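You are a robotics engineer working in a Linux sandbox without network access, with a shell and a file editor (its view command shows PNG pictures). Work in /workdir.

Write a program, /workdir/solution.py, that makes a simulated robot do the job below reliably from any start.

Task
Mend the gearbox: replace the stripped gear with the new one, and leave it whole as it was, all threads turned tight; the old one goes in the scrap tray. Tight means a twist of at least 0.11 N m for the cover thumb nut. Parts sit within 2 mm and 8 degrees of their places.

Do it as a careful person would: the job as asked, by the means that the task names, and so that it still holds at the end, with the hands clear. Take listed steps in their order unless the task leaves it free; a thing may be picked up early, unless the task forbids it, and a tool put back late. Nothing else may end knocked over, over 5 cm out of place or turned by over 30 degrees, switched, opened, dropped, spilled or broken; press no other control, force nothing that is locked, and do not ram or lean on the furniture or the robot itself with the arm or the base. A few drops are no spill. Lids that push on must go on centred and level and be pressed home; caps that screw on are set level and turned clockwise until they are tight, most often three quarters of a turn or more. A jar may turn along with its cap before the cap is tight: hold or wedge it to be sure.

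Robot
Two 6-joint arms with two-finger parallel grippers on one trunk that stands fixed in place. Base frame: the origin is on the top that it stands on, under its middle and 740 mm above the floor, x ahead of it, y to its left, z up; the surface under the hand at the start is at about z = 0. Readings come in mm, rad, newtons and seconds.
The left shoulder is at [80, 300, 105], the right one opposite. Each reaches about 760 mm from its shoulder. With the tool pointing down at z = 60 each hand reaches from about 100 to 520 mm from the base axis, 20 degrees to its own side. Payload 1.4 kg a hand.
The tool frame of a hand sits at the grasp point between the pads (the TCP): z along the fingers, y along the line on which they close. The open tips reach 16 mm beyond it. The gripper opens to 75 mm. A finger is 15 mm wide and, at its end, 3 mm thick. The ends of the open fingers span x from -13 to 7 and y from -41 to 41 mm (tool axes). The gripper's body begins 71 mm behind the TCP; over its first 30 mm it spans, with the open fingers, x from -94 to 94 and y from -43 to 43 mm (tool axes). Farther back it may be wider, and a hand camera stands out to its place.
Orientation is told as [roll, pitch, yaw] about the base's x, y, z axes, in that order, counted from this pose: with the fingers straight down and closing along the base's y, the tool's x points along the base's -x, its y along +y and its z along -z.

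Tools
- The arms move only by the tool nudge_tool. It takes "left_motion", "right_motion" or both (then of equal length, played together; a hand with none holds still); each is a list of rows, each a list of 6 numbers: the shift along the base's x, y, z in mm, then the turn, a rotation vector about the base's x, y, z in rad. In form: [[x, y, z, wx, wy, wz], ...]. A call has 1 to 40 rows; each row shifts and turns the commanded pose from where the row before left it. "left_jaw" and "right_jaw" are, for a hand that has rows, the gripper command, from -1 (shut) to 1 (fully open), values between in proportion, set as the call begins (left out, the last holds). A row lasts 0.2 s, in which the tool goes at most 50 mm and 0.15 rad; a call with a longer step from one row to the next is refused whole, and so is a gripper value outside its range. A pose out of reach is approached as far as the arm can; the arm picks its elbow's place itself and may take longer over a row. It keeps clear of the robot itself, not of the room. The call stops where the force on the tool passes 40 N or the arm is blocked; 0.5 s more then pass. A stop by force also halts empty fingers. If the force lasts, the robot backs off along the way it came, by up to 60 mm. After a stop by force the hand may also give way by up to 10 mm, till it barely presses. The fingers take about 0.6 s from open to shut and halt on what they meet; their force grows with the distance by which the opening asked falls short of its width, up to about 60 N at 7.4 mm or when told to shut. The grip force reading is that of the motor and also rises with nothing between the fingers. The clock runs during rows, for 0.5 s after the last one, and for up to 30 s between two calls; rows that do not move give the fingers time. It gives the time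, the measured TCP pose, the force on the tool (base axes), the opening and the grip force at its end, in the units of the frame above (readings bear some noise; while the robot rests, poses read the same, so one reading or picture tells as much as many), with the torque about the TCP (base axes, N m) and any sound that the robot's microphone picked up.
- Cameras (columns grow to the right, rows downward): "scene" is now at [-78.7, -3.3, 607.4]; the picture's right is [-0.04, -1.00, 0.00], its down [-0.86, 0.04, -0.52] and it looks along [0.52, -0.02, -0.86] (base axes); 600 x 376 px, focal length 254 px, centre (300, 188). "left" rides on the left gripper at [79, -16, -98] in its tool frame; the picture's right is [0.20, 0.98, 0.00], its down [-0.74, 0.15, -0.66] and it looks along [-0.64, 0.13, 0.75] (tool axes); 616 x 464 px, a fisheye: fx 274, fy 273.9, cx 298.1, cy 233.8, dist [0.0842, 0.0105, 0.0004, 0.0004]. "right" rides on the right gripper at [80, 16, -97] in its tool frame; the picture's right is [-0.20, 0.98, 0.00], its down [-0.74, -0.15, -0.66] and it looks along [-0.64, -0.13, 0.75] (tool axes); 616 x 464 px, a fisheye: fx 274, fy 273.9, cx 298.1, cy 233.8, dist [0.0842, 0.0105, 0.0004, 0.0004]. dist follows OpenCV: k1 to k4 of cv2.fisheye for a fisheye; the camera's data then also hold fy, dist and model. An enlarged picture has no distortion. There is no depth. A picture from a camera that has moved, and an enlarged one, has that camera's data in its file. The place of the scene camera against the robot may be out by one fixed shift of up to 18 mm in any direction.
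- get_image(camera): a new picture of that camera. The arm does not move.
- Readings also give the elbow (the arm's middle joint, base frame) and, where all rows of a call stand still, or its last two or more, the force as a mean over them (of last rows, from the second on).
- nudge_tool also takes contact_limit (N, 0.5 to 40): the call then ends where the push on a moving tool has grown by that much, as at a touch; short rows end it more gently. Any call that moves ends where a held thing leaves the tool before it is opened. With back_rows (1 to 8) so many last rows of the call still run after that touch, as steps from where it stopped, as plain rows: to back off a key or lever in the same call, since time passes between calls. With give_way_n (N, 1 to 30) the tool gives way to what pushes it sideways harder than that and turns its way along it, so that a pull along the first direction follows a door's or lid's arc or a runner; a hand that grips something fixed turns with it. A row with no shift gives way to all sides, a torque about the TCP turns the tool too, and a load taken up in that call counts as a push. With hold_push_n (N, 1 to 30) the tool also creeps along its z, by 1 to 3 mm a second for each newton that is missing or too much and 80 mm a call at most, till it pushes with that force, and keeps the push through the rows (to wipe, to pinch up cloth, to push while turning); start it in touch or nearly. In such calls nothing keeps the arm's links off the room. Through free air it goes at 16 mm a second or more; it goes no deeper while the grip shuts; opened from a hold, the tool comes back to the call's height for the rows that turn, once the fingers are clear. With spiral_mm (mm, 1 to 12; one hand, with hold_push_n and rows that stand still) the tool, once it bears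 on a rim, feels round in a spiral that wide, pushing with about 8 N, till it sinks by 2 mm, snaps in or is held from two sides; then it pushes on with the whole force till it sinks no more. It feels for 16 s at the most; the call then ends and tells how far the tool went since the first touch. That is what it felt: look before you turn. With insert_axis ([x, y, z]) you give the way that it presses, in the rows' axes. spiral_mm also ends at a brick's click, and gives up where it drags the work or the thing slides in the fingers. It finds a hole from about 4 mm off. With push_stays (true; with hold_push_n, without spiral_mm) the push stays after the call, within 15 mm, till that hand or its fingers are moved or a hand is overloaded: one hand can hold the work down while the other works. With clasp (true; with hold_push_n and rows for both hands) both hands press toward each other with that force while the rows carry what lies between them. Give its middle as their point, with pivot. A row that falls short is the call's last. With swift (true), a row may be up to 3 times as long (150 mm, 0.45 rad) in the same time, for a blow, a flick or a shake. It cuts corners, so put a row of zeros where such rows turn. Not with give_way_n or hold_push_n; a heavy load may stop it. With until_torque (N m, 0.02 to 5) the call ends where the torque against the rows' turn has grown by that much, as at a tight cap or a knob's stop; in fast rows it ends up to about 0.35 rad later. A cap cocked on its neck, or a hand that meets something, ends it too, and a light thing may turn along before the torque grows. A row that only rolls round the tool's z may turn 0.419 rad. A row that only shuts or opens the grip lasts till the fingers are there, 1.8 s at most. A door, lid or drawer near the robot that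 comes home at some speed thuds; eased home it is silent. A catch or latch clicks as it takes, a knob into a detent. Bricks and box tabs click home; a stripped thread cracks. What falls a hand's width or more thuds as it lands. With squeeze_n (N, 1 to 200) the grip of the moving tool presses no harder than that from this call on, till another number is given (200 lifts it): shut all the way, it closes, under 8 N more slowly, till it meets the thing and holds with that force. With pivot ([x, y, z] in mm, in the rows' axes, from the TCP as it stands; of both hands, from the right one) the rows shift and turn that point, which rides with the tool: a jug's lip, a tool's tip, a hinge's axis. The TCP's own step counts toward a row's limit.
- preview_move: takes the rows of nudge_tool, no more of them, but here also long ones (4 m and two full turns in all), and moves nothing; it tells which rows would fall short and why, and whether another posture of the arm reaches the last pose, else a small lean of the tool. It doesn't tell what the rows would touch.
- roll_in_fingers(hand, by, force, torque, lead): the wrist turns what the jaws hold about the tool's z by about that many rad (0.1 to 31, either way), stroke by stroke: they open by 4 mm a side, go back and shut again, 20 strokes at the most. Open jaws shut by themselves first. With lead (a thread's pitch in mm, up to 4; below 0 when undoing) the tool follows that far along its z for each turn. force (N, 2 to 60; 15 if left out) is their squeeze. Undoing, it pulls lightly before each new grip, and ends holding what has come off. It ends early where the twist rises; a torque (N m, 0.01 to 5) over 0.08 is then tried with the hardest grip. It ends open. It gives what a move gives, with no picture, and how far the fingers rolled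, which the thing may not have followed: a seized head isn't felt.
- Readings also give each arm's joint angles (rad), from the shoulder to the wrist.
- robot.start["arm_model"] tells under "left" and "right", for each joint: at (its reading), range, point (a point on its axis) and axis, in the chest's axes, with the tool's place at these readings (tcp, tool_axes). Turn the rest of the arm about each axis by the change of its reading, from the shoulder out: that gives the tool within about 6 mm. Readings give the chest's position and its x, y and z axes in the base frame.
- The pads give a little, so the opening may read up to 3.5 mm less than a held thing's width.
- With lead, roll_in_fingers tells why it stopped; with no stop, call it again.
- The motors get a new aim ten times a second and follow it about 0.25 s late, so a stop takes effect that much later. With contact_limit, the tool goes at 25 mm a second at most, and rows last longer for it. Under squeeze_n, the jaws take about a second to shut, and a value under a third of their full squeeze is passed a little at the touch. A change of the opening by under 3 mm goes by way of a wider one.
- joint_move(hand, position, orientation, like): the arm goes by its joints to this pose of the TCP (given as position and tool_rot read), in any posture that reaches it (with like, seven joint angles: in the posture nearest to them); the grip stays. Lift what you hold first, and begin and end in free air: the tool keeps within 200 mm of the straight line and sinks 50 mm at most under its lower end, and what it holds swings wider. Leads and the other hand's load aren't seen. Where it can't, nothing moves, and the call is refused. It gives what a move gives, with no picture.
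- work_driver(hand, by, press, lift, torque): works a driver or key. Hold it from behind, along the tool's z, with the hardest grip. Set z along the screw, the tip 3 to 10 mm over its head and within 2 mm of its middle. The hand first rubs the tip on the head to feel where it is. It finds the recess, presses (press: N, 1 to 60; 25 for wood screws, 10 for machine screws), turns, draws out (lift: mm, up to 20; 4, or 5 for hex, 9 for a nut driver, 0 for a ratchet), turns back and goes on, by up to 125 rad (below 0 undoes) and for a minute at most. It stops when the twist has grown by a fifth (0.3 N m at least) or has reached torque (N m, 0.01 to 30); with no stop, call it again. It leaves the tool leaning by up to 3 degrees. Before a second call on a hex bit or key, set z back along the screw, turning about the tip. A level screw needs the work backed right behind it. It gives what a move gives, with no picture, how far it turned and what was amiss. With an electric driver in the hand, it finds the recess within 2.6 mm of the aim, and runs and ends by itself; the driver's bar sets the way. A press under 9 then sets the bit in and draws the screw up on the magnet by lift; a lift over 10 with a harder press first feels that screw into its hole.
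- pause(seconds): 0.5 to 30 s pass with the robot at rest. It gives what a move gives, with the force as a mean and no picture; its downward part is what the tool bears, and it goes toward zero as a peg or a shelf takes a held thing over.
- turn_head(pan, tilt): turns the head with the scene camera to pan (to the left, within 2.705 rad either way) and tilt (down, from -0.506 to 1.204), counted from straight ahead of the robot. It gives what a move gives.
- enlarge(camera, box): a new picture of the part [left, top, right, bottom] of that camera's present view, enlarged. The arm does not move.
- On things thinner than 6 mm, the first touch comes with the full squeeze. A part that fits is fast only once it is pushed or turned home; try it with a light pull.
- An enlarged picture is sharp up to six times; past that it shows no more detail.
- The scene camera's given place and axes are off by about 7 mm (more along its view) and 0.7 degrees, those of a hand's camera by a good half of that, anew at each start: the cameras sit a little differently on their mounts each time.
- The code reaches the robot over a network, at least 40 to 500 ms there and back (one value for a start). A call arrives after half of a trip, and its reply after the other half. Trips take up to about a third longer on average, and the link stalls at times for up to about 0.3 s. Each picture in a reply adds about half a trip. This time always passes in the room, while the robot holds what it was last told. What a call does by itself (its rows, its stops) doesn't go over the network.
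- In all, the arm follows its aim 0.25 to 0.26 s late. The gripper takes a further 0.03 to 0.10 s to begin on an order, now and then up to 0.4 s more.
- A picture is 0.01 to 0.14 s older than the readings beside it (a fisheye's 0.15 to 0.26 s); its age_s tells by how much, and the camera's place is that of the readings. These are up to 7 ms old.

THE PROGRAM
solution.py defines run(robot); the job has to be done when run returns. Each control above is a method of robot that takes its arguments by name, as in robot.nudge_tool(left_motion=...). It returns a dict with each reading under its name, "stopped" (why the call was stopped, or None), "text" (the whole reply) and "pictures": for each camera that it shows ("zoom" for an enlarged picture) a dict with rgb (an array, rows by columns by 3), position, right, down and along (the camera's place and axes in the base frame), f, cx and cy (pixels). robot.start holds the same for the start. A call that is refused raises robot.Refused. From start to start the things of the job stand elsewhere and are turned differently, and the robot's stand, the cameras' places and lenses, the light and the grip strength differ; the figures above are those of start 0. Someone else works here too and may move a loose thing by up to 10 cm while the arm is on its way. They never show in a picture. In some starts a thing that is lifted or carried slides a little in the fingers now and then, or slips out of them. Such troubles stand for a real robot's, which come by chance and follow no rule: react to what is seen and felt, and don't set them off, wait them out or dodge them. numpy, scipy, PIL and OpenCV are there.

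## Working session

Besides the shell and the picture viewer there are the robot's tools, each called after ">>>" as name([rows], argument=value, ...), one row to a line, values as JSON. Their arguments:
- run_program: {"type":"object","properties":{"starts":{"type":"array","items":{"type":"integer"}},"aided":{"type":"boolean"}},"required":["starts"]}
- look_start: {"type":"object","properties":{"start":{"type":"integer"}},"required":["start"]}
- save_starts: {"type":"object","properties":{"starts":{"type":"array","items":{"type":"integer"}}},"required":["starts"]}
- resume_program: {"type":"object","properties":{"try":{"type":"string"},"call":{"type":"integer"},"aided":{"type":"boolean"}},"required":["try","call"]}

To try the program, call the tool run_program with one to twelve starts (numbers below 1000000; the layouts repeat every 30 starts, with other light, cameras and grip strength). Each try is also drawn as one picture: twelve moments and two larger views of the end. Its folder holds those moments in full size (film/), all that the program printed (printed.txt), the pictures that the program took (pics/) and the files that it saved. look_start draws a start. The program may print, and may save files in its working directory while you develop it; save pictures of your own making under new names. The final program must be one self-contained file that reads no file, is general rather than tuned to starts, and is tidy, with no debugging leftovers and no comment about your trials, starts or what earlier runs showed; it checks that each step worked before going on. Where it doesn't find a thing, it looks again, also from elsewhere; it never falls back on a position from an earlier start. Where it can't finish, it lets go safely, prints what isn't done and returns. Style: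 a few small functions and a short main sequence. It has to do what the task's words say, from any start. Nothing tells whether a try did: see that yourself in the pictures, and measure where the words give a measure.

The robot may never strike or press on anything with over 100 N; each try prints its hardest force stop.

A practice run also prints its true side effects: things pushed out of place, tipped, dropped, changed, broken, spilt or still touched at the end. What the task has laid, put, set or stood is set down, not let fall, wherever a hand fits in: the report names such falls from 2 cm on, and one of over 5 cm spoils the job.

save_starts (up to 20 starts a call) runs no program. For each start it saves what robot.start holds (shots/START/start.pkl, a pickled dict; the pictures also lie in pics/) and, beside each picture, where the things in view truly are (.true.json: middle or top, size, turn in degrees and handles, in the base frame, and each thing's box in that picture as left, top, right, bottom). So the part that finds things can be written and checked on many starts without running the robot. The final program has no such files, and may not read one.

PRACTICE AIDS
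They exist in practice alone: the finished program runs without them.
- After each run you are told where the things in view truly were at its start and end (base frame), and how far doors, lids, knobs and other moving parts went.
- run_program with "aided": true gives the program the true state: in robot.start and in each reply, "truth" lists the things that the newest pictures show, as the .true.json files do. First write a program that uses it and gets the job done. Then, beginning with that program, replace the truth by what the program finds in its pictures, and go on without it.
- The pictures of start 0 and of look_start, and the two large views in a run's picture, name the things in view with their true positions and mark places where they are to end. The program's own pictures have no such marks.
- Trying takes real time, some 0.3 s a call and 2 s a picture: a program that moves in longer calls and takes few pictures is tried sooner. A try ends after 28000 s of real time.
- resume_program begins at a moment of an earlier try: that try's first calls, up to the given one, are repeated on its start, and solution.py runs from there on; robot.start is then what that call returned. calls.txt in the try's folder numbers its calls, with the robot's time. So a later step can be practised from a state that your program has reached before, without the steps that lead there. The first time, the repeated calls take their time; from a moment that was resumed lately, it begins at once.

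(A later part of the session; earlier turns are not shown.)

>>> run_program(starts=[0,1,4,5,7,8,10,16,17,26,27,28], aided=true)

```text
start 0: the program ran to its end; ended at 1087 s after 475 calls; force stops 0; side effects: none; picture: runs/033_start0/film.png
truly, at the start (base frame, mm): new gear middle [318.0, 23.0, 7.0], turned -5.0 degrees; steel output gear middle [337.0, -128.0, 73.0], turned -90.0 degrees; gear cover middle [337.0, -108.0, 64.0], turned -90.0 degrees; cover thumb nut middle [337.0, -66.0, 87.0], turned -90.0 degrees; cover thumb nut middle [337.0, -150.0, 87.0], turned -90.0 degrees; scrap tray top [404.0, -248.0, 4.0], turned -12.0 degrees; yellow signal plug middle [415.0, 289.0, 5.0], turned -90.0 degrees; white signal plug middle [415.0, 335.0, 5.0], turned -90.0 degrees; yellow signal plug middle [415.0, 245.0, 5.0], turned -90.0 degrees; scrap tray middle [404.0, -248.0, 11.0], turned -12.0 degrees; white signal plug middle [415.0, 379.0, 5.0], turned -90.0 degrees; yellow signal lead middle [314.0, 267.0, 2.0]; white signal lead middle [314.0, 357.0, 2.0]; red signal plug middle [415.0, 425.0, 5.0], turned -90.0 degrees; servo leaflet middle [610.0, -220.0, 133.0], turned -91.0 degrees; spare gear block middle [397.0, 52.0, 12.0], turned -90.0 degrees
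truly, at the end (base frame, mm): new gear middle [337.0, -109.0, 62.0], turned -66.0 degrees; steel output gear middle [337.0, -128.0, 73.0], turned -101.0 degrees; gear cover middle [337.0, -108.0, 64.0], turned -90.0 degrees; cover thumb nut middle [259.0, -79.0, 7.0], turned -100.0 degrees; cover thumb nut middle [337.0, -150.0, 87.0], turned -121.0 degrees; stripped gear middle [403.0, -249.0, 11.0], turned -90.0 degrees; scrap tray top [404.0, -248.0, 4.0], turned -12.0 degrees; scrap tray middle [404.0, -248.0, 11.0], turned -12.0 degrees; white signal lead middle [314.0, 357.0, 2.0]; yellow signal lead middle [314.0, 267.0, 2.0]; white signal plug middle [415.0, 335.0, 5.0], turned -90.0 degrees; white signal plug middle [415.0, 379.0, 5.0], turned -90.0 degrees; yellow signal plug middle [415.0, 289.0, 5.0], turned -90.0 degrees; servo leaflet middle [610.0, -220.0, 133.0], turned -91.0 degrees; red signal plug middle [415.0, 425.0, 5.0], turned -90.0 degrees; yellow signal plug middle [415.0, 245.0, 5.0], turned -90.0 degrees
Stopped: the fingers missed the thumb nut. Not done: fasten the thumb nut, fasten the thumb nut

start 1: the program ran to its end; ended at 1127 s after 493 calls; force stops 0; side effects: none; picture: runs/033_start1/film.png
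truly, at the start (base frame, mm): new gear middle [325.0, -281.0, 7.0], turned -87.0 degrees; gear cover middle [237.0, -208.0, 64.0], turned -90.0 degrees; cover thumb nut middle [237.0, -166.0, 87.0], turned -90.0 degrees; cover thumb nut middle [237.0, -250.0, 87.0], turned -90.0 degrees; scrap tray top [349.0, -167.0, 4.0], turned -25.0 degrees; white signal plug middle [315.0, 279.0, 5.0], turned -90.0 degrees; servo leaflet middle [535.0, -262.0, 133.0], turned -92.0 degrees; red signal plug middle [315.0, 325.0, 5.0], turned -90.0 degrees; white signal plug middle [315.0, 235.0, 5.0], turned -90.0 degrees; yellow signal plug middle [315.0, 189.0, 5.0], turned -90.0 degrees; wiring chart middle [546.0, 392.0, 133.0], turned -90.0 degrees; scrap tray middle [349.0, -167.0, 11.0], turned -25.0 degrees; yellow signal plug middle [315.0, 145.0, 5.0], turned -90.0 degrees; white signal lead middle [214.0, 257.0, 2.0]; yellow signal lead middle [214.0, 167.0, 2.0]; spare gear block middle [297.0, -48.0, 12.0], turned -90.0 degrees
truly, at the end (base frame, mm): steel output gear middle [237.0, -228.0, 73.0], turned -87.0 degrees; gear cover middle [237.0, -208.0, 64.0], turned -90.0 degrees; cover thumb nut middle [237.0, -166.0, 87.0], turned -139.0 degrees; cover thumb nut middle [237.0, -250.0, 87.0], turned -146.0 degrees; stripped gear middle [352.0, -165.0, 11.0], turned -90.0 degrees; scrap tray top [349.0, -167.0, 4.0], turned -25.0 degrees; servo leaflet middle [535.0, -262.0, 133.0], turned -92.0 degrees; red signal plug middle [315.0, 325.0, 5.0], turned -90.0 degrees; white signal plug middle [315.0, 279.0, 5.0], turned -90.0 degrees; white signal lead middle [214.0, 257.0, 2.0]; white signal plug middle [315.0, 235.0, 5.0], turned -90.0 degrees; scrap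 tray middle [349.0, -167.0, 11.0], turned -25.0 degrees; yellow signal plug middle [315.0, 189.0, 5.0], turned -90.0 degrees; yellow signal lead middle [214.0, 167.0, 2.0]; yellow signal plug middle [315.0, 145.0, 5.0], turned -90.0 degrees; wiring chart middle [546.0, 392.0, 133.0], turned -90.0 degrees
The gearbox is mended.

start 4: the program ran to its end; ended at 1131 s after 553 calls; force stops 0; side effects: none; picture: runs/033_start4/film.png
truly, at the start (base frame, mm): new gear middle [411.0, -67.0, 7.0], turned -128.0 degrees; steel output gear middle [337.0, -128.0, 73.0], turned -90.0 degrees; gear cover middle [337.0, -108.0, 64.0], turned -90.0 degrees; cover thumb nut middle [337.0, -66.0, 87.0], turned -90.0 degrees; cover thumb nut middle [337.0, -150.0, 87.0], turned -90.0 degrees; scrap tray top [186.0, -146.0, 4.0], turned 87.0 degrees; yellow signal plug middle [415.0, 289.0, 5.0], turned -90.0 degrees; white signal plug middle [415.0, 335.0, 5.0], turned -90.0 degrees; yellow signal plug middle [415.0, 245.0, 5.0], turned -90.0 degrees; white signal plug middle [415.0, 379.0, 5.0], turned -90.0 degrees; yellow signal lead middle [314.0, 267.0, 2.0]; white signal lead middle [314.0, 357.0, 2.0]; red signal plug middle [415.0, 425.0, 5.0], turned -90.0 degrees; servo leaflet middle [590.0, -200.0, 133.0], turned -93.0 degrees; spare gear block middle [397.0, 52.0, 12.0], turned -90.0 degrees; scrap tray middle [186.0, -146.0, 11.0], turned 87.0 degrees
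truly, at the end (base frame, mm): steel output gear middle [337.0, -128.0, 73.0], turned -119.0 degrees; gear cover middle [337.0, -108.0, 64.0], turned -90.0 degrees; cover thumb nut middle [337.0, -66.0, 87.0], turned 15.0 degrees; cover thumb nut middle [337.0, -150.0, 87.0], turned 133.0 degrees; stripped gear middle [185.0, -147.0, 11.0], turned -90.0 degrees; scrap tray top [186.0, -146.0, 4.0], turned 87.0 degrees; white signal lead middle [314.0, 357.0, 2.0]; yellow signal lead middle [314.0, 267.0, 2.0]; servo leaflet middle [590.0, -200.0, 133.0], turned -93.0 degrees; white signal plug middle [415.0, 335.0, 5.0], turned -90.0 degrees; white signal plug middle [415.0, 379.0, 5.0], turned -90.0 degrees; yellow signal plug middle [415.0, 289.0, 5.0], turned -90.0 degrees; red signal plug middle [415.0, 425.0, 5.0], turned -90.0 degrees; yellow signal plug middle [415.0, 245.0, 5.0], turned -90.0 degrees; scrap tray middle [186.0, -146.0, 11.0], turned 87.0 degrees; spare gear block middle [397.0, 52.0, 12.0], turned -90.0 degrees
The gearbox is mended.

start 5: the program ran to its end; ended at 1030 s after 526 calls; force stops 0; side effects: none; picture: runs/033_start5/film.png
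truly, at the start (base frame, mm): new gear middle [325.0, -235.0, 7.0], turned 1.0 degrees; steel output gear middle [337.0, -128.0, 73.0], turned -90.0 degrees; gear cover middle [337.0, -108.0, 64.0], turned -90.0 degrees; cover thumb nut middle [337.0, -66.0, 87.0], turned -90.0 degrees; cover thumb nut middle [337.0, -150.0, 87.0], turned -90.0 degrees; scrap tray top [448.0, -135.0, 4.0], turned 20.0 degrees; yellow signal plug middle [415.0, 289.0, 5.0], turned -90.0 degrees; white signal plug middle [415.0, 335.0, 5.0], turned -90.0 degrees; yellow signal plug middle [415.0, 245.0, 5.0], turned -90.0 degrees; white signal plug middle [415.0, 379.0, 5.0], turned -90.0 degrees; yellow signal lead middle [314.0, 267.0, 2.0]; white signal lead middle [314.0, 357.0, 2.0]; red signal plug middle [415.0, 425.0, 5.0], turned -90.0 degrees; scrap tray middle [448.0, -135.0, 11.0], turned 20.0 degrees; spare gear block middle [397.0, 52.0, 12.0], turned -90.0 degrees; servo leaflet middle [641.0, -123.0, 133.0], turned -89.0 degrees
truly, at the end (base frame, mm): steel output gear middle [337.0, -128.0, 73.0], turned -120.0 degrees; gear cover middle [337.0, -108.0, 64.0], turned -90.0 degrees; cover thumb nut middle [337.0, -66.0, 87.0], turned -94.0 degrees; cover thumb nut middle [337.0, -150.0, 87.0], turned -136.0 degrees; stripped gear middle [448.0, -135.0, 11.0], turned 90.0 degrees; scrap tray top [448.0, -135.0, 4.0], turned 20.0 degrees; white signal lead middle [314.0, 357.0, 2.0]; yellow signal lead middle [314.0, 267.0, 2.0]; white signal plug middle [415.0, 335.0, 5.0], turned -90.0 degrees; white signal plug middle [415.0, 379.0, 5.0], turned -90.0 degrees; scrap tray middle [448.0, -135.0, 11.0], turned 20.0 degrees; yellow signal plug middle [415.0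, 289.0, 5.0], turned -90.0 degrees; red signal plug middle [415.0, 425.0, 5.0], turned -90.0 degrees; yellow signal plug middle [415.0, 245.0, 5.0], turned -90.0 degrees; servo leaflet middle [641.0, -123.0, 133.0], turned -89.0 degrees; spare gear block middle [397.0, 52.0, 12.0], turned -90.0 degrees
Stopped: the arm did not get where it was sent. Not done: fasten the thumb nut

start 7: the program ran to its end; ended at 1065 s after 454 calls; force stops 0; side effects: none; picture: runs/033_start7/film.png
truly, at the start (base frame, mm): new gear middle [459.0, 27.0, 7.0], turned -96.0 degrees; steel output gear middle [337.0, -228.0, 73.0], turned -90.0 degrees; gear cover middle [337.0, -208.0, 64.0], turned -90.0 degrees; cover thumb nut middle [337.0, -166.0, 87.0], turned -90.0 degrees; cover thumb nut middle [337.0, -250.0, 87.0], turned -90.0 degrees; scrap tray top [381.0, -353.0, 4.0], turned 18.0 degrees; white signal plug middle [415.0, 279.0, 5.0], turned -90.0 degrees; red signal plug middle [415.0, 325.0, 5.0], turned -90.0 degrees; white signal plug middle [415.0, 235.0, 5.0], turned -90.0 degrees; scrap tray middle [381.0, -353.0, 11.0], turned 18.0 degrees; white signal lead middle [314.0, 257.0, 2.0]; yellow signal plug middle [415.0, 189.0, 5.0], turned -90.0 degrees; yellow signal plug middle [415.0, 145.0, 5.0], turned -90.0 degrees; yellow signal lead middle [314.0, 167.0, 2.0]; servo leaflet middle [606.0, -213.0, 133.0], turned -89.0 degrees; wiring chart middle [646.0, 392.0, 133.0], turned -90.0 degrees
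truly, at the end (base frame, mm): new gear middle [337.0, -209.0, 62.0], turned -80.0 degrees; steel output gear middle [337.0, -228.0, 73.0], turned -90.0 degrees; gear cover middle [337.0, -208.0, 64.0], turned -90.0 degrees; cover thumb nut middle [256.0, -176.0, 7.0], turned -93.0 degrees; cover thumb nut middle [337.0, -250.0, 87.0], turned -97.0 degrees; stripped gear middle [380.0, -354.0, 11.0], turned -90.0 degrees; scrap tray top [381.0, -353.0, 4.0], turned 18.0 degrees; scrap tray middle [381.0, -353.0, 11.0], turned 18.0 degrees; white signal lead middle [314.0, 257.0, 2.0]; red signal plug middle [415.0, 325.0, 5.0], turned -90.0 degrees; servo leaflet middle [606.0, -213.0, 133.0], turned -89.0 degrees; white signal plug middle [415.0, 279.0, 5.0], turned -90.0 degrees; white signal plug middle [415.0, 235.0, 5.0], turned -90.0 degrees; yellow signal lead middle [314.0, 167.0, 2.0]; yellow signal plug middle [415.0, 189.0, 5.0], turned -90.0 degrees; spare gear block middle [397.0, -48.0, 12.0], turned -90.0 degrees
Stopped: the fingers missed the thumb nut. Not done: fasten the thumb nut, fasten the thumb nut

start 8: the program ran to its end; ended at 609 s after 292 calls; force stops 0; side effects: winch worn is still touched; picture: runs/033_start8/film.png
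truly, at the start (base frame, mm): new gear middle [407.0, -91.0, 7.0], turned -95.0 degrees; steel output gear middle [337.0, -128.0, 73.0], turned -90.0 degrees; gear cover middle [337.0, -108.0, 64.0], turned -90.0 degrees; cover thumb nut middle [337.0, -66.0, 87.0], turned -90.0 degrees; cover thumb nut middle [337.0, -150.0, 87.0], turned -90.0 degrees; scrap tray top [318.0, -356.0, 4.0], turned -100.0 degrees; yellow signal plug middle [415.0, 289.0, 5.0], turned -90.0 degrees; white signal plug middle [415.0, 335.0, 5.0], turned -90.0 degrees; yellow signal plug middle [415.0, 245.0, 5.0], turned -90.0 degrees; white signal plug middle [415.0, 379.0, 5.0], turned -90.0 degrees; yellow signal lead middle [314.0, 267.0, 2.0]; scrap tray middle [318.0, -356.0, 11.0], turned -100.0 degrees; white signal lead middle [314.0, 357.0, 2.0]; red signal plug middle [415.0, 425.0, 5.0], turned -90.0 degrees; spare gear block middle [397.0, 52.0, 12.0], turned -90.0 degrees; wiring chart middle [646.0, 492.0, 133.0], turned -90.0 degrees
truly, at the end (base frame, mm): black first gear middle [337.0, -91.0, 57.0], turned -90.0 degrees; new gear middle [407.0, -91.0, 7.0], turned -95.0 degrees; gear cover middle [234.0, -204.0, 17.0], turned -90.0 degrees; stripped gear middle [412.0, -300.0, 136.0], turned 167.0 degrees; scrap tray top [318.0, -356.0, 4.0], turned -100.0 degrees; white signal lead middle [314.0, 357.0, 2.0]; scrap tray middle [318.0, -356.0, 11.0], turned -100.0 degrees; yellow signal lead middle [314.0, 267.0, 2.0]; white signal plug middle [415.0, 335.0, 5.0], turned -90.0 degrees; white signal plug middle [415.0, 379.0, 5.0], turned -90.0 degrees; yellow signal plug middle [415.0, 289.0, 5.0], turned -90.0 degrees; red signal plug middle [415.0, 425.0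, 5.0], turned -90.0 degrees; yellow signal plug middle [415.0, 245.0, 5.0], turned -90.0 degrees; servo leaflet middle [637.0, -60.0, 133.0], turned -93.0 degrees; spare gear block middle [397.0, 52.0, 12.0], turned -90.0 degrees; wiring chart middle [646.0, 492.0, 133.0], turned -90.0 degrees
Stopped: the scrap tray was not found within reach. Not done: discard the stripped gear, fit the new gear, fit the output gear, fit the cover, fasten the thumb nut, fasten the thumb nut
Could not lay the part down: the arm did not get where it was sent

start 10: the program ran to its end; ended at 1359 s after 558 calls; force stops 0; side effects: none; picture: runs/033_start10/film.png
truly, at the start (base frame, mm): new gear middle [341.0, 54.0, 7.0], turned -107.0 degrees; steel output gear middle [337.0, -128.0, 73.0], turned -90.0 degrees; gear cover middle [337.0, -108.0, 64.0], turned -90.0 degrees; cover thumb nut middle [337.0, -66.0, 87.0], turned -90.0 degrees; cover thumb nut middle [337.0, -150.0, 87.0], turned -90.0 degrees; scrap tray top [370.0, -242.0, 4.0], turned -65.0 degrees; yellow signal plug middle [415.0, 289.0, 5.0], turned -90.0 degrees; white signal plug middle [415.0, 335.0, 5.0], turned -90.0 degrees; yellow signal plug middle [415.0, 245.0, 5.0], turned -90.0 degrees; scrap tray middle [370.0, -242.0, 11.0], turned -65.0 degrees; white signal plug middle [415.0, 379.0, 5.0], turned -90.0 degrees; yellow signal lead middle [314.0, 267.0, 2.0]; white signal lead middle [314.0, 357.0, 2.0]; red signal plug middle [415.0, 425.0, 5.0], turned -90.0 degrees; spare gear block middle [397.0, 52.0, 12.0], turned -90.0 degrees; wiring chart middle [646.0, 492.0, 133.0], turned -90.0 degrees
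truly, at the end (base frame, mm): new gear middle [337.0, -109.0, 62.0], turned -167.0 degrees; steel output gear middle [337.0, -128.0, 73.0], turned -115.0 degrees; gear cover middle [337.0, -108.0, 64.0], turned -90.0 degrees; cover thumb nut middle [337.0, -66.0, 87.0], turned -127.0 degrees; cover thumb nut middle [337.0, -150.0, 87.0], turned 82.0 degrees; stripped gear middle [371.0, -243.0, 11.0], turned -135.0 degrees; scrap tray top [370.0, -242.0, 4.0], turned -65.0 degrees; white signal lead middle [314.0, 357.0, 2.0]; scrap tray middle [370.0, -242.0, 11.0], turned -65.0 degrees; yellow signal lead middle [314.0, 267.0, 2.0]; white signal plug middle [415.0, 335.0, 5.0], turned -90.0 degrees; white signal plug middle [415.0, 379.0, 5.0], turned -90.0 degrees; yellow signal plug middle [415.0, 289.0, 5.0], turned -90.0 degrees; red signal plug middle [415.0, 425.0, 5.0], turned -90.0 degrees; yellow signal plug middle [415.0, 245.0, 5.0], turned -90.0 degrees; spare gear block middle [397.0, 52.0, 12.0], turned -90.0 degrees
Stopped: the fingers missed the thumb nut. Not done: fasten the thumb nut

start 16: the program ran to its end; ended at 981 s after 451 calls; force stops 0; side effects: none; picture: runs/033_start16/film.png
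truly, at the start (base frame, mm): new gear middle [262.0, -71.0, 10.0], turned -34.0 degrees; gear cover middle [237.0, -158.0, 64.0], turned -90.0 degrees; cover thumb nut middle [237.0, -116.0, 87.0], turned -90.0 degrees; cover thumb nut middle [237.0, -200.0, 87.0], turned -90.0 degrees; scrap tray top [361.0, -123.0, 4.0], turned 50.0 degrees; white signal plug middle [315.0, 285.0, 5.0], turned -90.0 degrees; white signal plug middle [315.0, 329.0, 5.0], turned -90.0 degrees; yellow signal plug middle [315.0, 239.0, 5.0], turned -90.0 degrees; red signal plug middle [315.0, 375.0, 5.0], turned -90.0 degrees; yellow signal plug middle [315.0, 195.0, 5.0], turned -90.0 degrees; servo leaflet middle [536.0, -164.0, 133.0], turned -90.0 degrees; wiring chart middle [546.0, 442.0, 133.0], turned -90.0 degrees; scrap tray middle [361.0, -123.0, 11.0], turned 50.0 degrees; white signal lead middle [214.0, 307.0, 2.0]; yellow signal lead middle [214.0, 217.0, 2.0]; spare gear block middle [297.0, 2.0, 12.0], turned -90.0 degrees
truly, at the end (base frame, mm): steel output gear middle [237.0, -178.0, 73.0], turned -90.0 degrees; gear cover middle [237.0, -158.0, 64.0], turned -90.0 degrees; cover thumb nut middle [237.0, -116.0, 87.0], turned -107.0 degrees; cover thumb nut middle [237.0, -200.0, 87.0], turned -104.0 degrees; stripped gear middle [363.0, -118.0, 11.0], turned -90.0 degrees; scrap tray top [361.0, -123.0, 4.0], turned 50.0 degrees; red signal plug middle [315.0, 375.0, 5.0], turned -90.0 degrees; white signal plug middle [315.0, 329.0, 5.0], turned -90.0 degrees; white signal plug middle [315.0, 285.0, 5.0], turned -90.0 degrees; white signal lead middle [214.0, 307.0, 2.0]; servo leaflet middle [536.0, -164.0, 133.0], turned -90.0 degrees; yellow signal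 plug middle [315.0, 239.0, 5.0], turned -90.0 degrees; yellow signal lead middle [214.0, 217.0, 2.0]; yellow signal plug middle [315.0, 195.0, 5.0], turned -90.0 degrees; scrap tray middle [361.0, -123.0, 11.0], turned 50.0 degrees; wiring chart middle [546.0, 442.0, 133.0], turned -90.0 degrees
The gearbox is mended.

start 17: the program ran to its end; ended at 821 s after 296 calls; force stops 0; side effects: none; picture: runs/033_start17/film.png
truly, at the start (base frame, mm): new gear middle [339.0, -215.0, 7.0], turned 174.0 degrees; steel output gear middle [337.0, -128.0, 73.0], turned -90.0 degrees; gear cover middle [337.0, -108.0, 64.0], turned -90.0 degrees; cover thumb nut middle [337.0, -66.0, 87.0], turned -90.0 degrees; cover thumb nut middle [337.0, -150.0, 87.0], turned -90.0 degrees; scrap tray top [447.0, -146.0, 4.0], turned -25.0 degrees; yellow signal plug middle [415.0, 289.0, 5.0], turned -90.0 degrees; white signal plug middle [415.0, 335.0, 5.0], turned -90.0 degrees; yellow signal plug middle [415.0, 245.0, 5.0], turned -90.0 degrees; white signal plug middle [415.0, 379.0, 5.0], turned -90.0 degrees; yellow signal lead middle [314.0, 267.0, 2.0]; white signal lead middle [314.0, 357.0, 2.0]; red signal plug middle [415.0, 425.0, 5.0], turned -90.0 degrees; scrap tray middle [447.0, -146.0, 11.0], turned -25.0 degrees; spare gear block middle [397.0, 52.0, 12.0], turned -90.0 degrees; wiring chart middle [646.0, 492.0, 133.0], turned -90.0 degrees
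truly, at the end (base frame, mm): black first gear middle [337.0, -91.0, 57.0], turned -90.0 degrees; new gear middle [216.0, -118.0, 9.0], turned 3.0 degrees; steel output gear middle [255.0, -28.0, 14.0], turned -85.0 degrees; gear cover middle [233.0, -205.0, 17.0], turned -90.0 degrees; cover thumb nut middle [257.0, -77.0, 7.0], turned -99.0 degrees; cover thumb nut middle [254.0, -127.0, 7.0], turned -95.0 degrees; stripped gear middle [450.0, -143.0, 11.0], turned -89.0 degrees; scrap tray top [447.0, -146.0, 4.0], turned -25.0 degrees; white signal lead middle [314.0, 357.0, 2.0]; yellow signal lead middle [314.0, 267.0, 2.0]; white signal plug middle [415.0, 335.0, 5.0], turned -90.0 degrees; white signal plug middle [415.0, 379.0, 5.0], turned -90.0 degrees; scrap tray middle [447.0, -146.0, 11.0], turned -25.0 degrees; yellow signal plug middle [415.0, 289.0, 5.0], turned -90.0 degrees; red signal plug middle [415.0, 425.0, 5.0], turned -90.0 degrees; yellow signal plug middle [415.0, 245.0, 5.0], turned -90.0 degrees
Stopped: the new gear was not where it had been seen. Not done: fit the new gear, fit the output gear, fit the cover, fasten the thumb nut, fasten the thumb nut

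start 26: the program ran to its end; ended at 1342 s after 564 calls; force stops 0; side effects: none; picture: runs/033_start26/film.png
truly, at the start (base frame, mm): new gear middle [448.0, 79.0, 7.0], turned -45.0 degrees; steel output gear middle [337.0, -128.0, 73.0], turned -90.0 degrees; gear cover middle [337.0, -108.0, 64.0], turned -90.0 degrees; cover thumb nut middle [337.0, -66.0, 87.0], turned -90.0 degrees; cover thumb nut middle [337.0, -150.0, 87.0], turned -90.0 degrees; scrap tray top [389.0, -275.0, 4.0], turned -129.0 degrees; yellow signal plug middle [415.0, 289.0, 5.0], turned -90.0 degrees; scrap tray middle [389.0, -275.0, 11.0], turned -129.0 degrees; white signal plug middle [415.0, 335.0, 5.0], turned -90.0 degrees; yellow signal plug middle [415.0, 245.0, 5.0], turned -90.0 degrees; white signal plug middle [415.0, 379.0, 5.0], turned -90.0 degrees; yellow signal lead middle [314.0, 267.0, 2.0]; white signal lead middle [314.0, 357.0, 2.0]; red signal plug middle [415.0, 425.0, 5.0], turned -90.0 degrees; spare gear block middle [397.0, 52.0, 12.0], turned -90.0 degrees; servo leaflet middle [635.0, -105.0, 133.0], turned -91.0 degrees
truly, at the end (base frame, mm): new gear middle [337.0, -109.0, 62.0], turned -60.0 degrees; steel output gear middle [337.0, -128.0, 73.0], turned -106.0 degrees; gear cover middle [337.0, -108.0, 64.0], turned -90.0 degrees; cover thumb nut middle [337.0, -66.0, 87.0], turned 108.0 degrees; cover thumb nut middle [337.0, -150.0, 87.0], turned 129.0 degrees; stripped gear middle [388.0, -275.0, 11.0], turned -90.0 degrees; scrap tray top [389.0, -275.0, 4.0], turned -129.0 degrees; scrap tray middle [389.0, -275.0, 11.0], turned -129.0 degrees; white signal lead middle [314.0, 357.0, 2.0]; yellow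 signal lead middle [314.0, 267.0, 2.0]; white signal plug middle [415.0, 335.0, 5.0], turned -90.0 degrees; white signal plug middle [415.0, 379.0, 5.0], turned -90.0 degrees; yellow signal plug middle [415.0, 289.0, 5.0], turned -90.0 degrees; red signal plug middle [415.0, 425.0, 5.0], turned -90.0 degrees; yellow signal plug middle [415.0, 245.0, 5.0], turned -90.0 degrees; servo leaflet middle [635.0, -105.0, 133.0], turned -91.0 degrees
Stopped: the fingers missed the thumb nut. Not done: fasten the thumb nut

start 27: the program ran to its end; ended at 1049 s after 480 calls; force stops 0; side effects: none; picture: runs/033_start27/film.png
truly, at the start (base frame, mm): new gear middle [427.0, 121.0, 7.0], turned -153.0 degrees; steel output gear middle [337.0, -128.0, 73.0], turned -90.0 degrees; gear cover middle [337.0, -108.0, 64.0], turned -90.0 degrees; cover thumb nut middle [337.0, -66.0, 87.0], turned -90.0 degrees; cover thumb nut middle [337.0, -150.0, 87.0], turned -90.0 degrees; scrap tray top [194.0, -207.0, 4.0], turned 127.0 degrees; yellow signal plug middle [415.0, 289.0, 5.0], turned -90.0 degrees; white signal plug middle [415.0, 335.0, 5.0], turned -90.0 degrees; yellow signal plug middle [415.0, 245.0, 5.0], turned -90.0 degrees; white signal plug middle [415.0, 379.0, 5.0], turned -90.0 degrees; yellow signal lead middle [314.0, 267.0, 2.0]; white signal lead middle [314.0, 357.0, 2.0]; red signal plug middle [415.0, 425.0, 5.0], turned -90.0 degrees; scrap tray middle [194.0, -207.0, 11.0], turned 127.0 degrees; spare gear block middle [397.0, 52.0, 12.0], turned -90.0 degrees; servo leaflet middle [606.0, -56.0, 133.0], turned -93.0 degrees
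truly, at the end (base frame, mm): new gear middle [337.0, -109.0, 62.0], turned -137.0 degrees; steel output gear middle [337.0, -128.0, 73.0], turned -90.0 degrees; gear cover middle [337.0, -108.0, 64.0], turned -90.0 degrees; cover thumb nut middle [258.0, -78.0, 7.0], turned -103.0 degrees; cover thumb nut middle [337.0, -150.0, 87.0], turned -102.0 degrees; stripped gear middle [196.0, -207.0, 11.0], turned -90.0 degrees; scrap tray top [194.0, -207.0, 4.0], turned 127.0 degrees; white signal lead middle [314.0, 357.0, 2.0]; yellow signal lead middle [314.0, 267.0, 2.0]; white signal plug middle [415.0, 379.0, 5.0], turned -90.0 degrees; white signal plug middle [415.0, 335.0, 5.0], turned -90.0 degrees; red signal plug middle [415.0, 425.0, 5.0], turned -90.0 degrees; yellow signal plug middle [415.0, 289.0, 5.0], turned -90.0 degrees; yellow signal plug middle [415.0, 245.0, 5.0], turned -90.0 degrees; scrap tray middle [194.0, -207.0, 11.0], turned 127.0 degrees; servo leaflet middle [606.0, -56.0, 133.0], turned -93.0 degrees
Stopped: the fingers missed the thumb nut. Not done: fasten the thumb nut, fasten the thumb nut

start 28: the program ran to its end; ended at 955 s after 453 calls; force stops 0; side effects: none; picture: runs/033_start28/film.png
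truly, at the start (base frame, mm): new gear middle [469.0, 32.0, 7.0], turned -97.0 degrees; steel output gear middle [337.0, -178.0, 73.0], turned -90.0 degrees; gear cover middle [337.0, -158.0, 64.0], turned -90.0 degrees; cover thumb nut middle [337.0, -116.0, 87.0], turned -90.0 degrees; cover thumb nut middle [337.0, -200.0, 87.0], turned -90.0 degrees; scrap tray top [440.0, -300.0, 4.0], turned 150.0 degrees; white signal plug middle [415.0, 285.0, 5.0], turned -90.0 degrees; white signal plug middle [415.0, 329.0, 5.0], turned -90.0 degrees; scrap tray middle [440.0, -300.0, 11.0], turned 150.0 degrees; yellow signal plug middle [415.0, 239.0, 5.0], turned -90.0 degrees; red signal plug middle [415.0, 375.0, 5.0], turned -90.0 degrees; white signal lead middle [314.0, 307.0, 2.0]; yellow signal plug middle [415.0, 195.0, 5.0], turned -90.0 degrees; yellow signal lead middle [314.0, 217.0, 2.0]; servo leaflet middle [641.0, -151.0, 133.0], turned -88.0 degrees; wiring chart middle [646.0, 442.0, 133.0], turned -90.0 degrees
truly, at the end (base frame, mm): new gear middle [337.0, -159.0, 62.0], turned -74.0 degrees; steel output gear middle [337.0, -178.0, 73.0], turned -45.0 degrees; gear cover middle [337.0, -158.0, 64.0], turned -90.0 degrees; cover thumb nut middle [258.0, -127.0, 7.0], turned -96.0 degrees; cover thumb nut middle [337.0, -200.0, 87.0], turned -134.0 degrees; stripped gear middle [440.0, -301.0, 11.0], turned -90.0 degrees; scrap tray top [440.0, -300.0, 4.0], turned 150.0 degrees; scrap tray middle [440.0, -300.0, 11.0], turned 150.0 degrees; white signal lead middle [314.0, 307.0, 2.0]; red signal plug middle [415.0, 375.0, 5.0], turned -90.0 degrees; white signal plug middle [415.0, 329.0, 5.0], turned -90.0 degrees; yellow signal lead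 middle [314.0, 217.0, 2.0]; white signal plug middle [415.0, 285.0, 5.0], turned -90.0 degrees; yellow signal plug middle [415.0, 239.0, 5.0], turned -90.0 degrees; yellow signal plug middle [415.0, 195.0, 5.0], turned -90.0 degrees; servo leaflet middle [641.0, -151.0, 133.0], turned -88.0 degrees
Stopped: the fingers missed the thumb nut. Not done: fasten the thumb nut, fasten the thumb nut
```

```bash
cd /workdir; sed -n '/CHECKPOINT fit cover/,$p' runs/033_start7/notes.txt | grep -v "\] look" | cut -c1-150 | sed -n 7,60p
```

```text
[327] gauge [ 1.94 -0.13 22.53] by [-0.1  -0.18 -0.   -0.01 -0.11 -0.  ] 0.42 at [ -0.18 -41.86  91.45] TRUE [-81  32   7]t0 [  0 -43  98]t1
[339] aim [0. 0. 0.] at [-0.41 -0.26  1.16] 109.07
[340] dip [-0.59  0.7  -1.26] [-4.  -1.1  3.3]
[341] landed [-0.38  0.45 -0.89] 109.09 TRUE [-81  32   7]t0 [  0 -42  92]t0
[343] pull [-1.44  0.49  0.53] [ -6.7   0.7 -13.2]
[353] turned t 777.2 p [ -0.03 -43.67 102.8 ] rpy [ -0.4  -0.2 -89.8] F [2.7 0.9 0.8] T [-0.01 -0.07  0.07] gap 14.7
[355] turned t 787.1 p [ -0.14 -43.97 103.62] rpy [  0.1  -0.1 -89.9] F [3.4 0.  1.1] T [0.05 0.07 0.08] gap 14.1
[358] turned t 799.1 p [  0.07 -44.07 102.31] rpy [  0.3   0.  -89.9] F [5.9 0.4 2.1] T [-0.06  0.09  0.06] gap 14.8
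[363] turned t 813.0 p [  0.12 -43.63 103.68] rpy [  0.    0.3 -89.9] F [ 3.7 -0.2  1.2] T [-0.04 -0.08  0.1 ] gap 14.6
[365] turned t 823.4 p [  0.11 -44.04 103.58] rpy [  0.1   0.3 -89.9] F [ 3.2 -0.2  1. ] T [-0.12  0.02  0.05] gap 14.5
[367] turned t 833.4 p [  0.21 -44.34 103.58] rpy [  0.    0.2 -89.5] F [4.7 2.  2.4] T [-0.1   0.08  0.04] gap 14.9
[372] turned t 847.4 p [  0.06 -43.41 102.76] rpy [ -0.5  -0.3 -89.4] F [2.9 1.2 1.5] T [-0.05 -0.11  0.06] gap 13.9
[374] turned t 857.4 p [  0.05 -43.51 103.57] rpy [ -0.3  -0.3 -89.7] F [4.3 0.2 1.3] T [-0.07  0.1   0.07] gap 14.9
[376] turned t 867.1 p [  0.15 -43.31 103.67] rpy [ -0.3  -0.3 -89.6] F [4.5 0.3 0.9] T [-0.03  0.01  0.07] gap 14.3
[379] turned t 878.6 p [  0.11 -42.88 103.84] rpy [ -0.4  -0.4 -89.1] F [4.1 1.9 1.2] T [-0.03 -0.05  0.08] gap 13.8
[381]    !! stopped in row 16 (right hand): the held thing left the tool; the commanded pose is now th {}
[381] turned t 887.9 p [ 11.47 -48.49 103.76] rpy [ -0.4  -3.1 -26.3] F [-2.4 -0.6 -1.9] T [-0.01 -0.03 -0.06] gap 0.0
[381] TROUBLE fasten the fingers missed the thumb nut TRUE [-81  32   7]t0 [  0 -42  87]t0
[386] SITS? thumb nut TRUE [-81  32   7]t0 [  0 -42  87]t0
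[386] sits [0.06 0.26 0.84] 0.09673386669679024
[396]    !! stopped in row 15 (right hand): the held thing left the tool; the commanded pose is now th {}
[396] turned t 924.6 p [ 14.46 -42.8  103.82] rpy [-0.6 -3.2  0.7] F [-2.4 -0.7 -1.7] T [ 0.01 -0.03 -0.05] gap 0.0
[396] TROUBLE fasten the fingers missed the thumb nut TRUE [-81  32   7]t0 [  0 -42  87]t0
[401] SITS? thumb nut TRUE [-81  32   7]t0 [  0 -42  87]t0
[401] sits [0.04 0.23 0.73] 0.10046913267701924
[411]    !! stopped in row 14 (right hand): the held thing left the tool; the commanded pose is now th {}
[411] turned t 959.5 p [ 13.96 -43.85 103.69] rpy [-0.7 -2.8  3.6] F [-1.6 -0.9 -2.1] T [-0.04 -0.04  0.  ] gap 0.0
[411] TROUBLE fasten the fingers missed the thumb nut TRUE [-81  32   7]t0 [  0 -42  87]t0
[416] SITS? thumb nut TRUE [-81  32   7]t0 [  0 -42  87]t0
[416] sits [-0.03  0.24  0.91] 0.11590885322543963
[425]    !! stopped in row 14 (right hand): the held thing left the tool; the commanded pose is now th {}
[425] turned t 992.8 p [ 13.79 -41.75 104.03] rpy [-1.  -2.7 11.5] F [-3.  -0.1 -2. ] T [-0.03 -0.06 -0.04] gap 0.2
[425] TROUBLE fasten the fingers missed the thumb nut TRUE [-81  32   7]t0 [  0 -42  87]t0
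[430] SITS? thumb nut TRUE [-81  32   7]t0 [  0 -42  87]t0
[430] sits [0.04 0.21 0.97] 0.11116891201229663
[438]    !! stopped in row 15 (right hand): the held thing left the tool; the commanded pose is now th {}
[438] turned t 1026.4 p [ 14.3  -42.91 103.2 ] rpy [-0.6 -3.2 -4.2] F [-1.9 -1.1 -0.5] T [-0.02 -0.07 -0.02] gap 0.0
[438] TROUBLE fasten the fingers missed the thumb nut TRUE [-81  32   7]t0 [  0 -42  87]t0
[443] SITS? thumb nut TRUE [-81  32   7]t0 [  0 -42  87]t0
[443] sits [0.01 0.27 0.85] 0.10507170181848818
[451]    !! stopped in row 14 (right hand): the held thing left the tool; the commanded pose is now th {}
[451] turned t 1059.5 p [ 14.2  -43.32 103.12] rpy [-1.  -3.1  7.9] F [ 0.5 -0.6  0.3] T [-0.05 -0.06 -0.03] gap 0.0
[451] TROUBLE fasten the fingers missed the thumb nut TRUE [-81  32   7]t0 [  0 -42  87]t0
[451] FAILED the fingers missed the thumb nut
[454] END t 1064.3 real 20:48:20
```

```bash
cd /workdir && for s in 0 1 4 5 7 8 10 16 17 26 27 28; do echo -n "$s: "; grep "pull" runs/033_start$s/notes.txt | sed 's/.*pull \[//; s/\].*//' | awk '{printf "%.1f ", $3}'; echo; done;  for s in 0 1 4 5 8 10 16 17 26 27 28; do echo == $s; grep -E "TROUBLE|!!" runs/033_start$s/notes.txt | cut -c1-130 | head -8; done
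```

```text
0: 0.8 0.2 0.8 0.3 0.7 0.6 0.5 0.6 0.6 0.6 11.3 0.8 0.2 0.7 0.7 0.5 0.6 0.7 0.7 0.6 0.5 9.5 0.6 
1: 0.5 0.5 0.8 1.0 0.6 0.5 0.7 0.6 0.6 0.5 9.6 0.8 0.5 0.6 0.4 0.6 0.6 0.5 0.7 0.8 0.3 10.5 0.9 0.6 
4: 0.6 0.3 0.4 0.4 0.6 0.0 0.2 0.5 0.8 0.3 10.6 0.7 0.4 0.6 0.6 0.5 0.5 0.4 0.6 0.3 0.3 11.1 0.6 0.5 
5: 0.5 0.3 0.3 0.6 0.7 0.6 0.5 0.4 0.7 0.2 7.7 0.3 -0.1 0.6 0.5 0.3 -0.1 0.7 0.2 0.6 0.4 13.1 20.1 0.6 0.7 
7: 0.8 0.8 0.6 0.6 0.4 0.5 0.5 0.7 0.7 0.8 9.9 0.8 0.7 0.7 0.5 0.4 0.9 0.9 0.3 0.5 0.4 9.6 0.5 
8: 0.4 0.4 0.6 0.3 0.4 0.5 0.3 0.8 0.2 0.4 10.8 0.5 0.3 0.6 0.4 -0.1 0.2 0.4 0.2 0.6 0.3 13.4 
10: 0.5 0.2 0.5 0.4 0.7 0.5 0.7 0.4 0.5 0.4 12.6 0.5 0.6 0.4 0.3 0.5 0.7 0.3 0.6 0.3 0.5 11.1 0.6 0.8 
16: 0.3 0.6 0.6 0.6 0.6 0.7 0.4 0.6 0.4 0.5 9.2 0.3 0.6 0.5 0.6 0.6 0.4 0.8 0.7 0.9 0.5 13.4 1.1 0.6 
17: 0.7 0.6 0.6 0.5 0.4 0.5 0.1 0.4 0.5 0.4 11.7 0.5 0.8 0.7 0.1 0.5 0.1 0.7 0.4 0.4 0.3 9.6 
26: 0.8 0.7 0.7 0.4 0.9 0.7 0.9 0.5 0.8 0.8 13.6 0.6 0.4 0.8 0.8 0.9 0.8 1.0 0.8 0.8 0.6 17.1 0.9 0.7 
27: 0.8 1.1 0.7 0.5 0.7 0.5 0.4 0.7 0.4 0.8 12.2 0.8 0.1 0.8 0.0 0.6 0.4 1.1 0.4 0.6 0.8 13.0 1.2 
28: 0.9 0.6 1.0 0.4 0.7 1.1 0.8 0.9 0.8 0.6 12.2 1.1 0.6 0.7 0.9 0.7 0.7 0.7 0.5 0.7 0.7 14.0 1.0 
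== 0
[402]    !! stopped in row 17 (right hand): the held thing left the tool; the commanded pose is now th {}
[402] TROUBLE fasten the fingers missed the thumb nut TRUE [-78  29   7]t0 [  0 -42  87]t0
[416]    !! stopped in row 17 (right hand): the held thing left the tool; the commanded pose is now th {}
[416] TROUBLE fasten the fingers missed the thumb nut TRUE [-78  29   7]t0 [  0 -42  87]t0
[430]    !! stopped in row 14 (right hand): the held thing left the tool; the commanded pose is now th {}
[430] TROUBLE fasten the fingers missed the thumb nut TRUE [-78  29   7]t0 [  0 -42  87]t0
[443]    !! stopped in row 14 (right hand): the held thing left the tool; the commanded pose is now th {}
[443] TROUBLE fasten the fingers missed the thumb nut TRUE [-78  29   7]t0 [  0 -42  87]t0
== 1
[363]    !! stopped in row 18 (right hand): the held thing left the tool; the commanded pose is now th {}
[363] TROUBLE fasten the fingers missed the thumb nut TRUE [-25 111   7]t0 [  0 -42  87]t0
[466]    !! stopped in row 19 (right hand): the held thing left the tool; the commanded pose is now th {}
[466] TROUBLE fasten the fingers missed the thumb nut TRUE [ 0 42 87]t0 [  0 -42  87]t0
== 4
== 5
[498]    !! stopped in row 16 (right hand): the held thing left the tool; the commanded pose is now th {}
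[498] TROUBLE fasten the fingers missed the thumb nut TRUE [ 0 42 87]t0 [  0 -42  87]t0
[503] TROUBLE fasten the arm did not get where it was sent TRUE [ 0 42 87]t0 [  0 -42  87]t0
[508] TROUBLE fasten the arm did not get where it was sent TRUE [ 0 42 87]t0 [  0 -42  87]t0
[513] TROUBLE fasten the arm did not get where it was sent TRUE [ 0 42 87]t0 [  0 -42  87]t0
[518] TROUBLE fasten the arm did not get where it was sent TRUE [ 0 42 87]t0 [  0 -42  87]t0
[523] TROUBLE fasten the arm did not get where it was sent TRUE [ 0 42 87]t0 [  0 -42  87]t0
== 8
[170] TROUBLE discard the scrap tray was not found within reach TRUE [ -13 -239   61]t0
[191] TROUBLE discard the scrap tray was not found within reach TRUE [  -7 -120   30]t0
[214] TROUBLE discard the scrap tray was not found within reach TRUE [ 83 -67  30]t0
[236] TROUBLE discard the scrap tray was not found within reach TRUE [ 82 -62  30]t0
[260] TROUBLE discard the scrap tray was not found within reach TRUE [ 80 -60  34]t0
[284] TROUBLE discard the scrap tray was not found within reach TRUE [ 84 -69  33]t0
== 10
[195] TROUBLE fit the fingertips did not find the bench beside the new gear TRUE [  4 162   7]t0
[483]    !! stopped in row 15 (right hand): the held thing left the tool; the commanded pose is now th {}
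[483] TROUBLE fasten the fingers missed the thumb nut TRUE [ 0 42 87]t0 [  0 -42  87]t0
[497]    !! stopped in row 15 (right hand): the held thing left the tool; the commanded pose is now th {}
[497] TROUBLE fasten the fingers missed the thumb nut TRUE [ 0 42 87]t0 [  0 -42  87]t0
[512]    !! stopped in row 15 (right hand): the held thing left the tool; the commanded pose is now th {}
[512] TROUBLE fasten the fingers missed the thumb nut TRUE [ 0 42 87]t0 [  0 -42  87]t0
[526]    !! stopped in row 16 (right hand): the held thing left the tool; the commanded pose is now th {}
== 16
== 17
[223] TROUBLE fit the new gear was not where it had been seen TRUE [-121  -10    9]t124
[237] TROUBLE fit the new gear was not where it had been seen TRUE [-121  -10    9]t124
[251] TROUBLE fit the new gear was not where it had been seen TRUE [-121  -10    9]t124
[265] TROUBLE fit the new gear was not where it had been seen TRUE [-121  -10    9]t124
[279] TROUBLE fit the new gear was not where it had been seen TRUE [-121  -10    9]t124
[293] TROUBLE fit the new gear was not where it had been seen TRUE [-121  -10    9]t124
== 26
[491]    !! stopped in row 18 (right hand): the held thing left the tool; the commanded pose is now th {}
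[491] TROUBLE fasten the fingers missed the thumb nut TRUE [ 0 42 87]t0 [  0 -42  87]t0
[504]    !! stopped in row 15 (right hand): the held thing left the tool; the commanded pose is now th {}
[504] TROUBLE fasten the fingers missed the thumb nut TRUE [ 0 42 87]t0 [  0 -42  87]t0
[517]    !! stopped in row 14 (right hand): the held thing left the tool; the commanded pose is now th {}
[517] TROUBLE fasten the fingers missed the thumb nut TRUE [ 0 42 87]t0 [  0 -42  87]t0
[532]    !! stopped in row 15 (right hand): the held thing left the tool; the commanded pose is now th {}
[532] TROUBLE fasten the fingers missed the thumb nut TRUE [ 0 42 87]t0 [  0 -42  87]t0
== 27
[407]    !! stopped in row 16 (right hand): the held thing left the tool; the commanded pose is now th {}
[407] TROUBLE fasten the fingers missed the thumb nut TRUE [-79  30   7]t0 [  0 -42  87]t0
[420]    !! stopped in row 16 (right hand): the held thing left the tool; the commanded pose is now th {}
[420] TROUBLE fasten the fingers missed the thumb nut TRUE [-79  30   7]t0 [  0 -42  87]t0
[435]    !! stopped in row 16 (right hand): the held thing left the tool; the commanded pose is now th {}
[435] TROUBLE fasten the fingers missed the thumb nut TRUE [-79  30   7]t0 [  0 -42  87]t0
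[449]    !! stopped in row 16 (right hand): the held thing left the tool; the commanded pose is now th {}
[449] TROUBLE fasten the fingers missed the thumb nut TRUE [-79  30   7]t0 [  0 -42  87]t0
== 28
[379]    !! stopped in row 17 (right hand): the held thing left the tool; the commanded pose is now th {}
[379] TROUBLE fasten the fingers missed the thumb nut TRUE [-79  31   7]t0 [  0 -42  87]t0
[394]    !! stopped in row 15 (right hand): the held thing left the tool; the commanded pose is now th {}
[394] TROUBLE fasten the fingers missed the thumb nut TRUE [-79  31   7]t0 [  0 -42  87]t0
[409]    !! stopped in row 15 (right hand): the held thing left the tool; the commanded pose is now th {}
[409] TROUBLE fasten the fingers missed the thumb nut TRUE [-79  31   7]t0 [  0 -42  87]t0
[422]    !! stopped in row 15 (right hand): the held thing left the tool; the commanded pose is now th {}
[422] TROUBLE fasten the fingers missed the thumb nut TRUE [-79  31   7]t0 [  0 -42  87]t0
```

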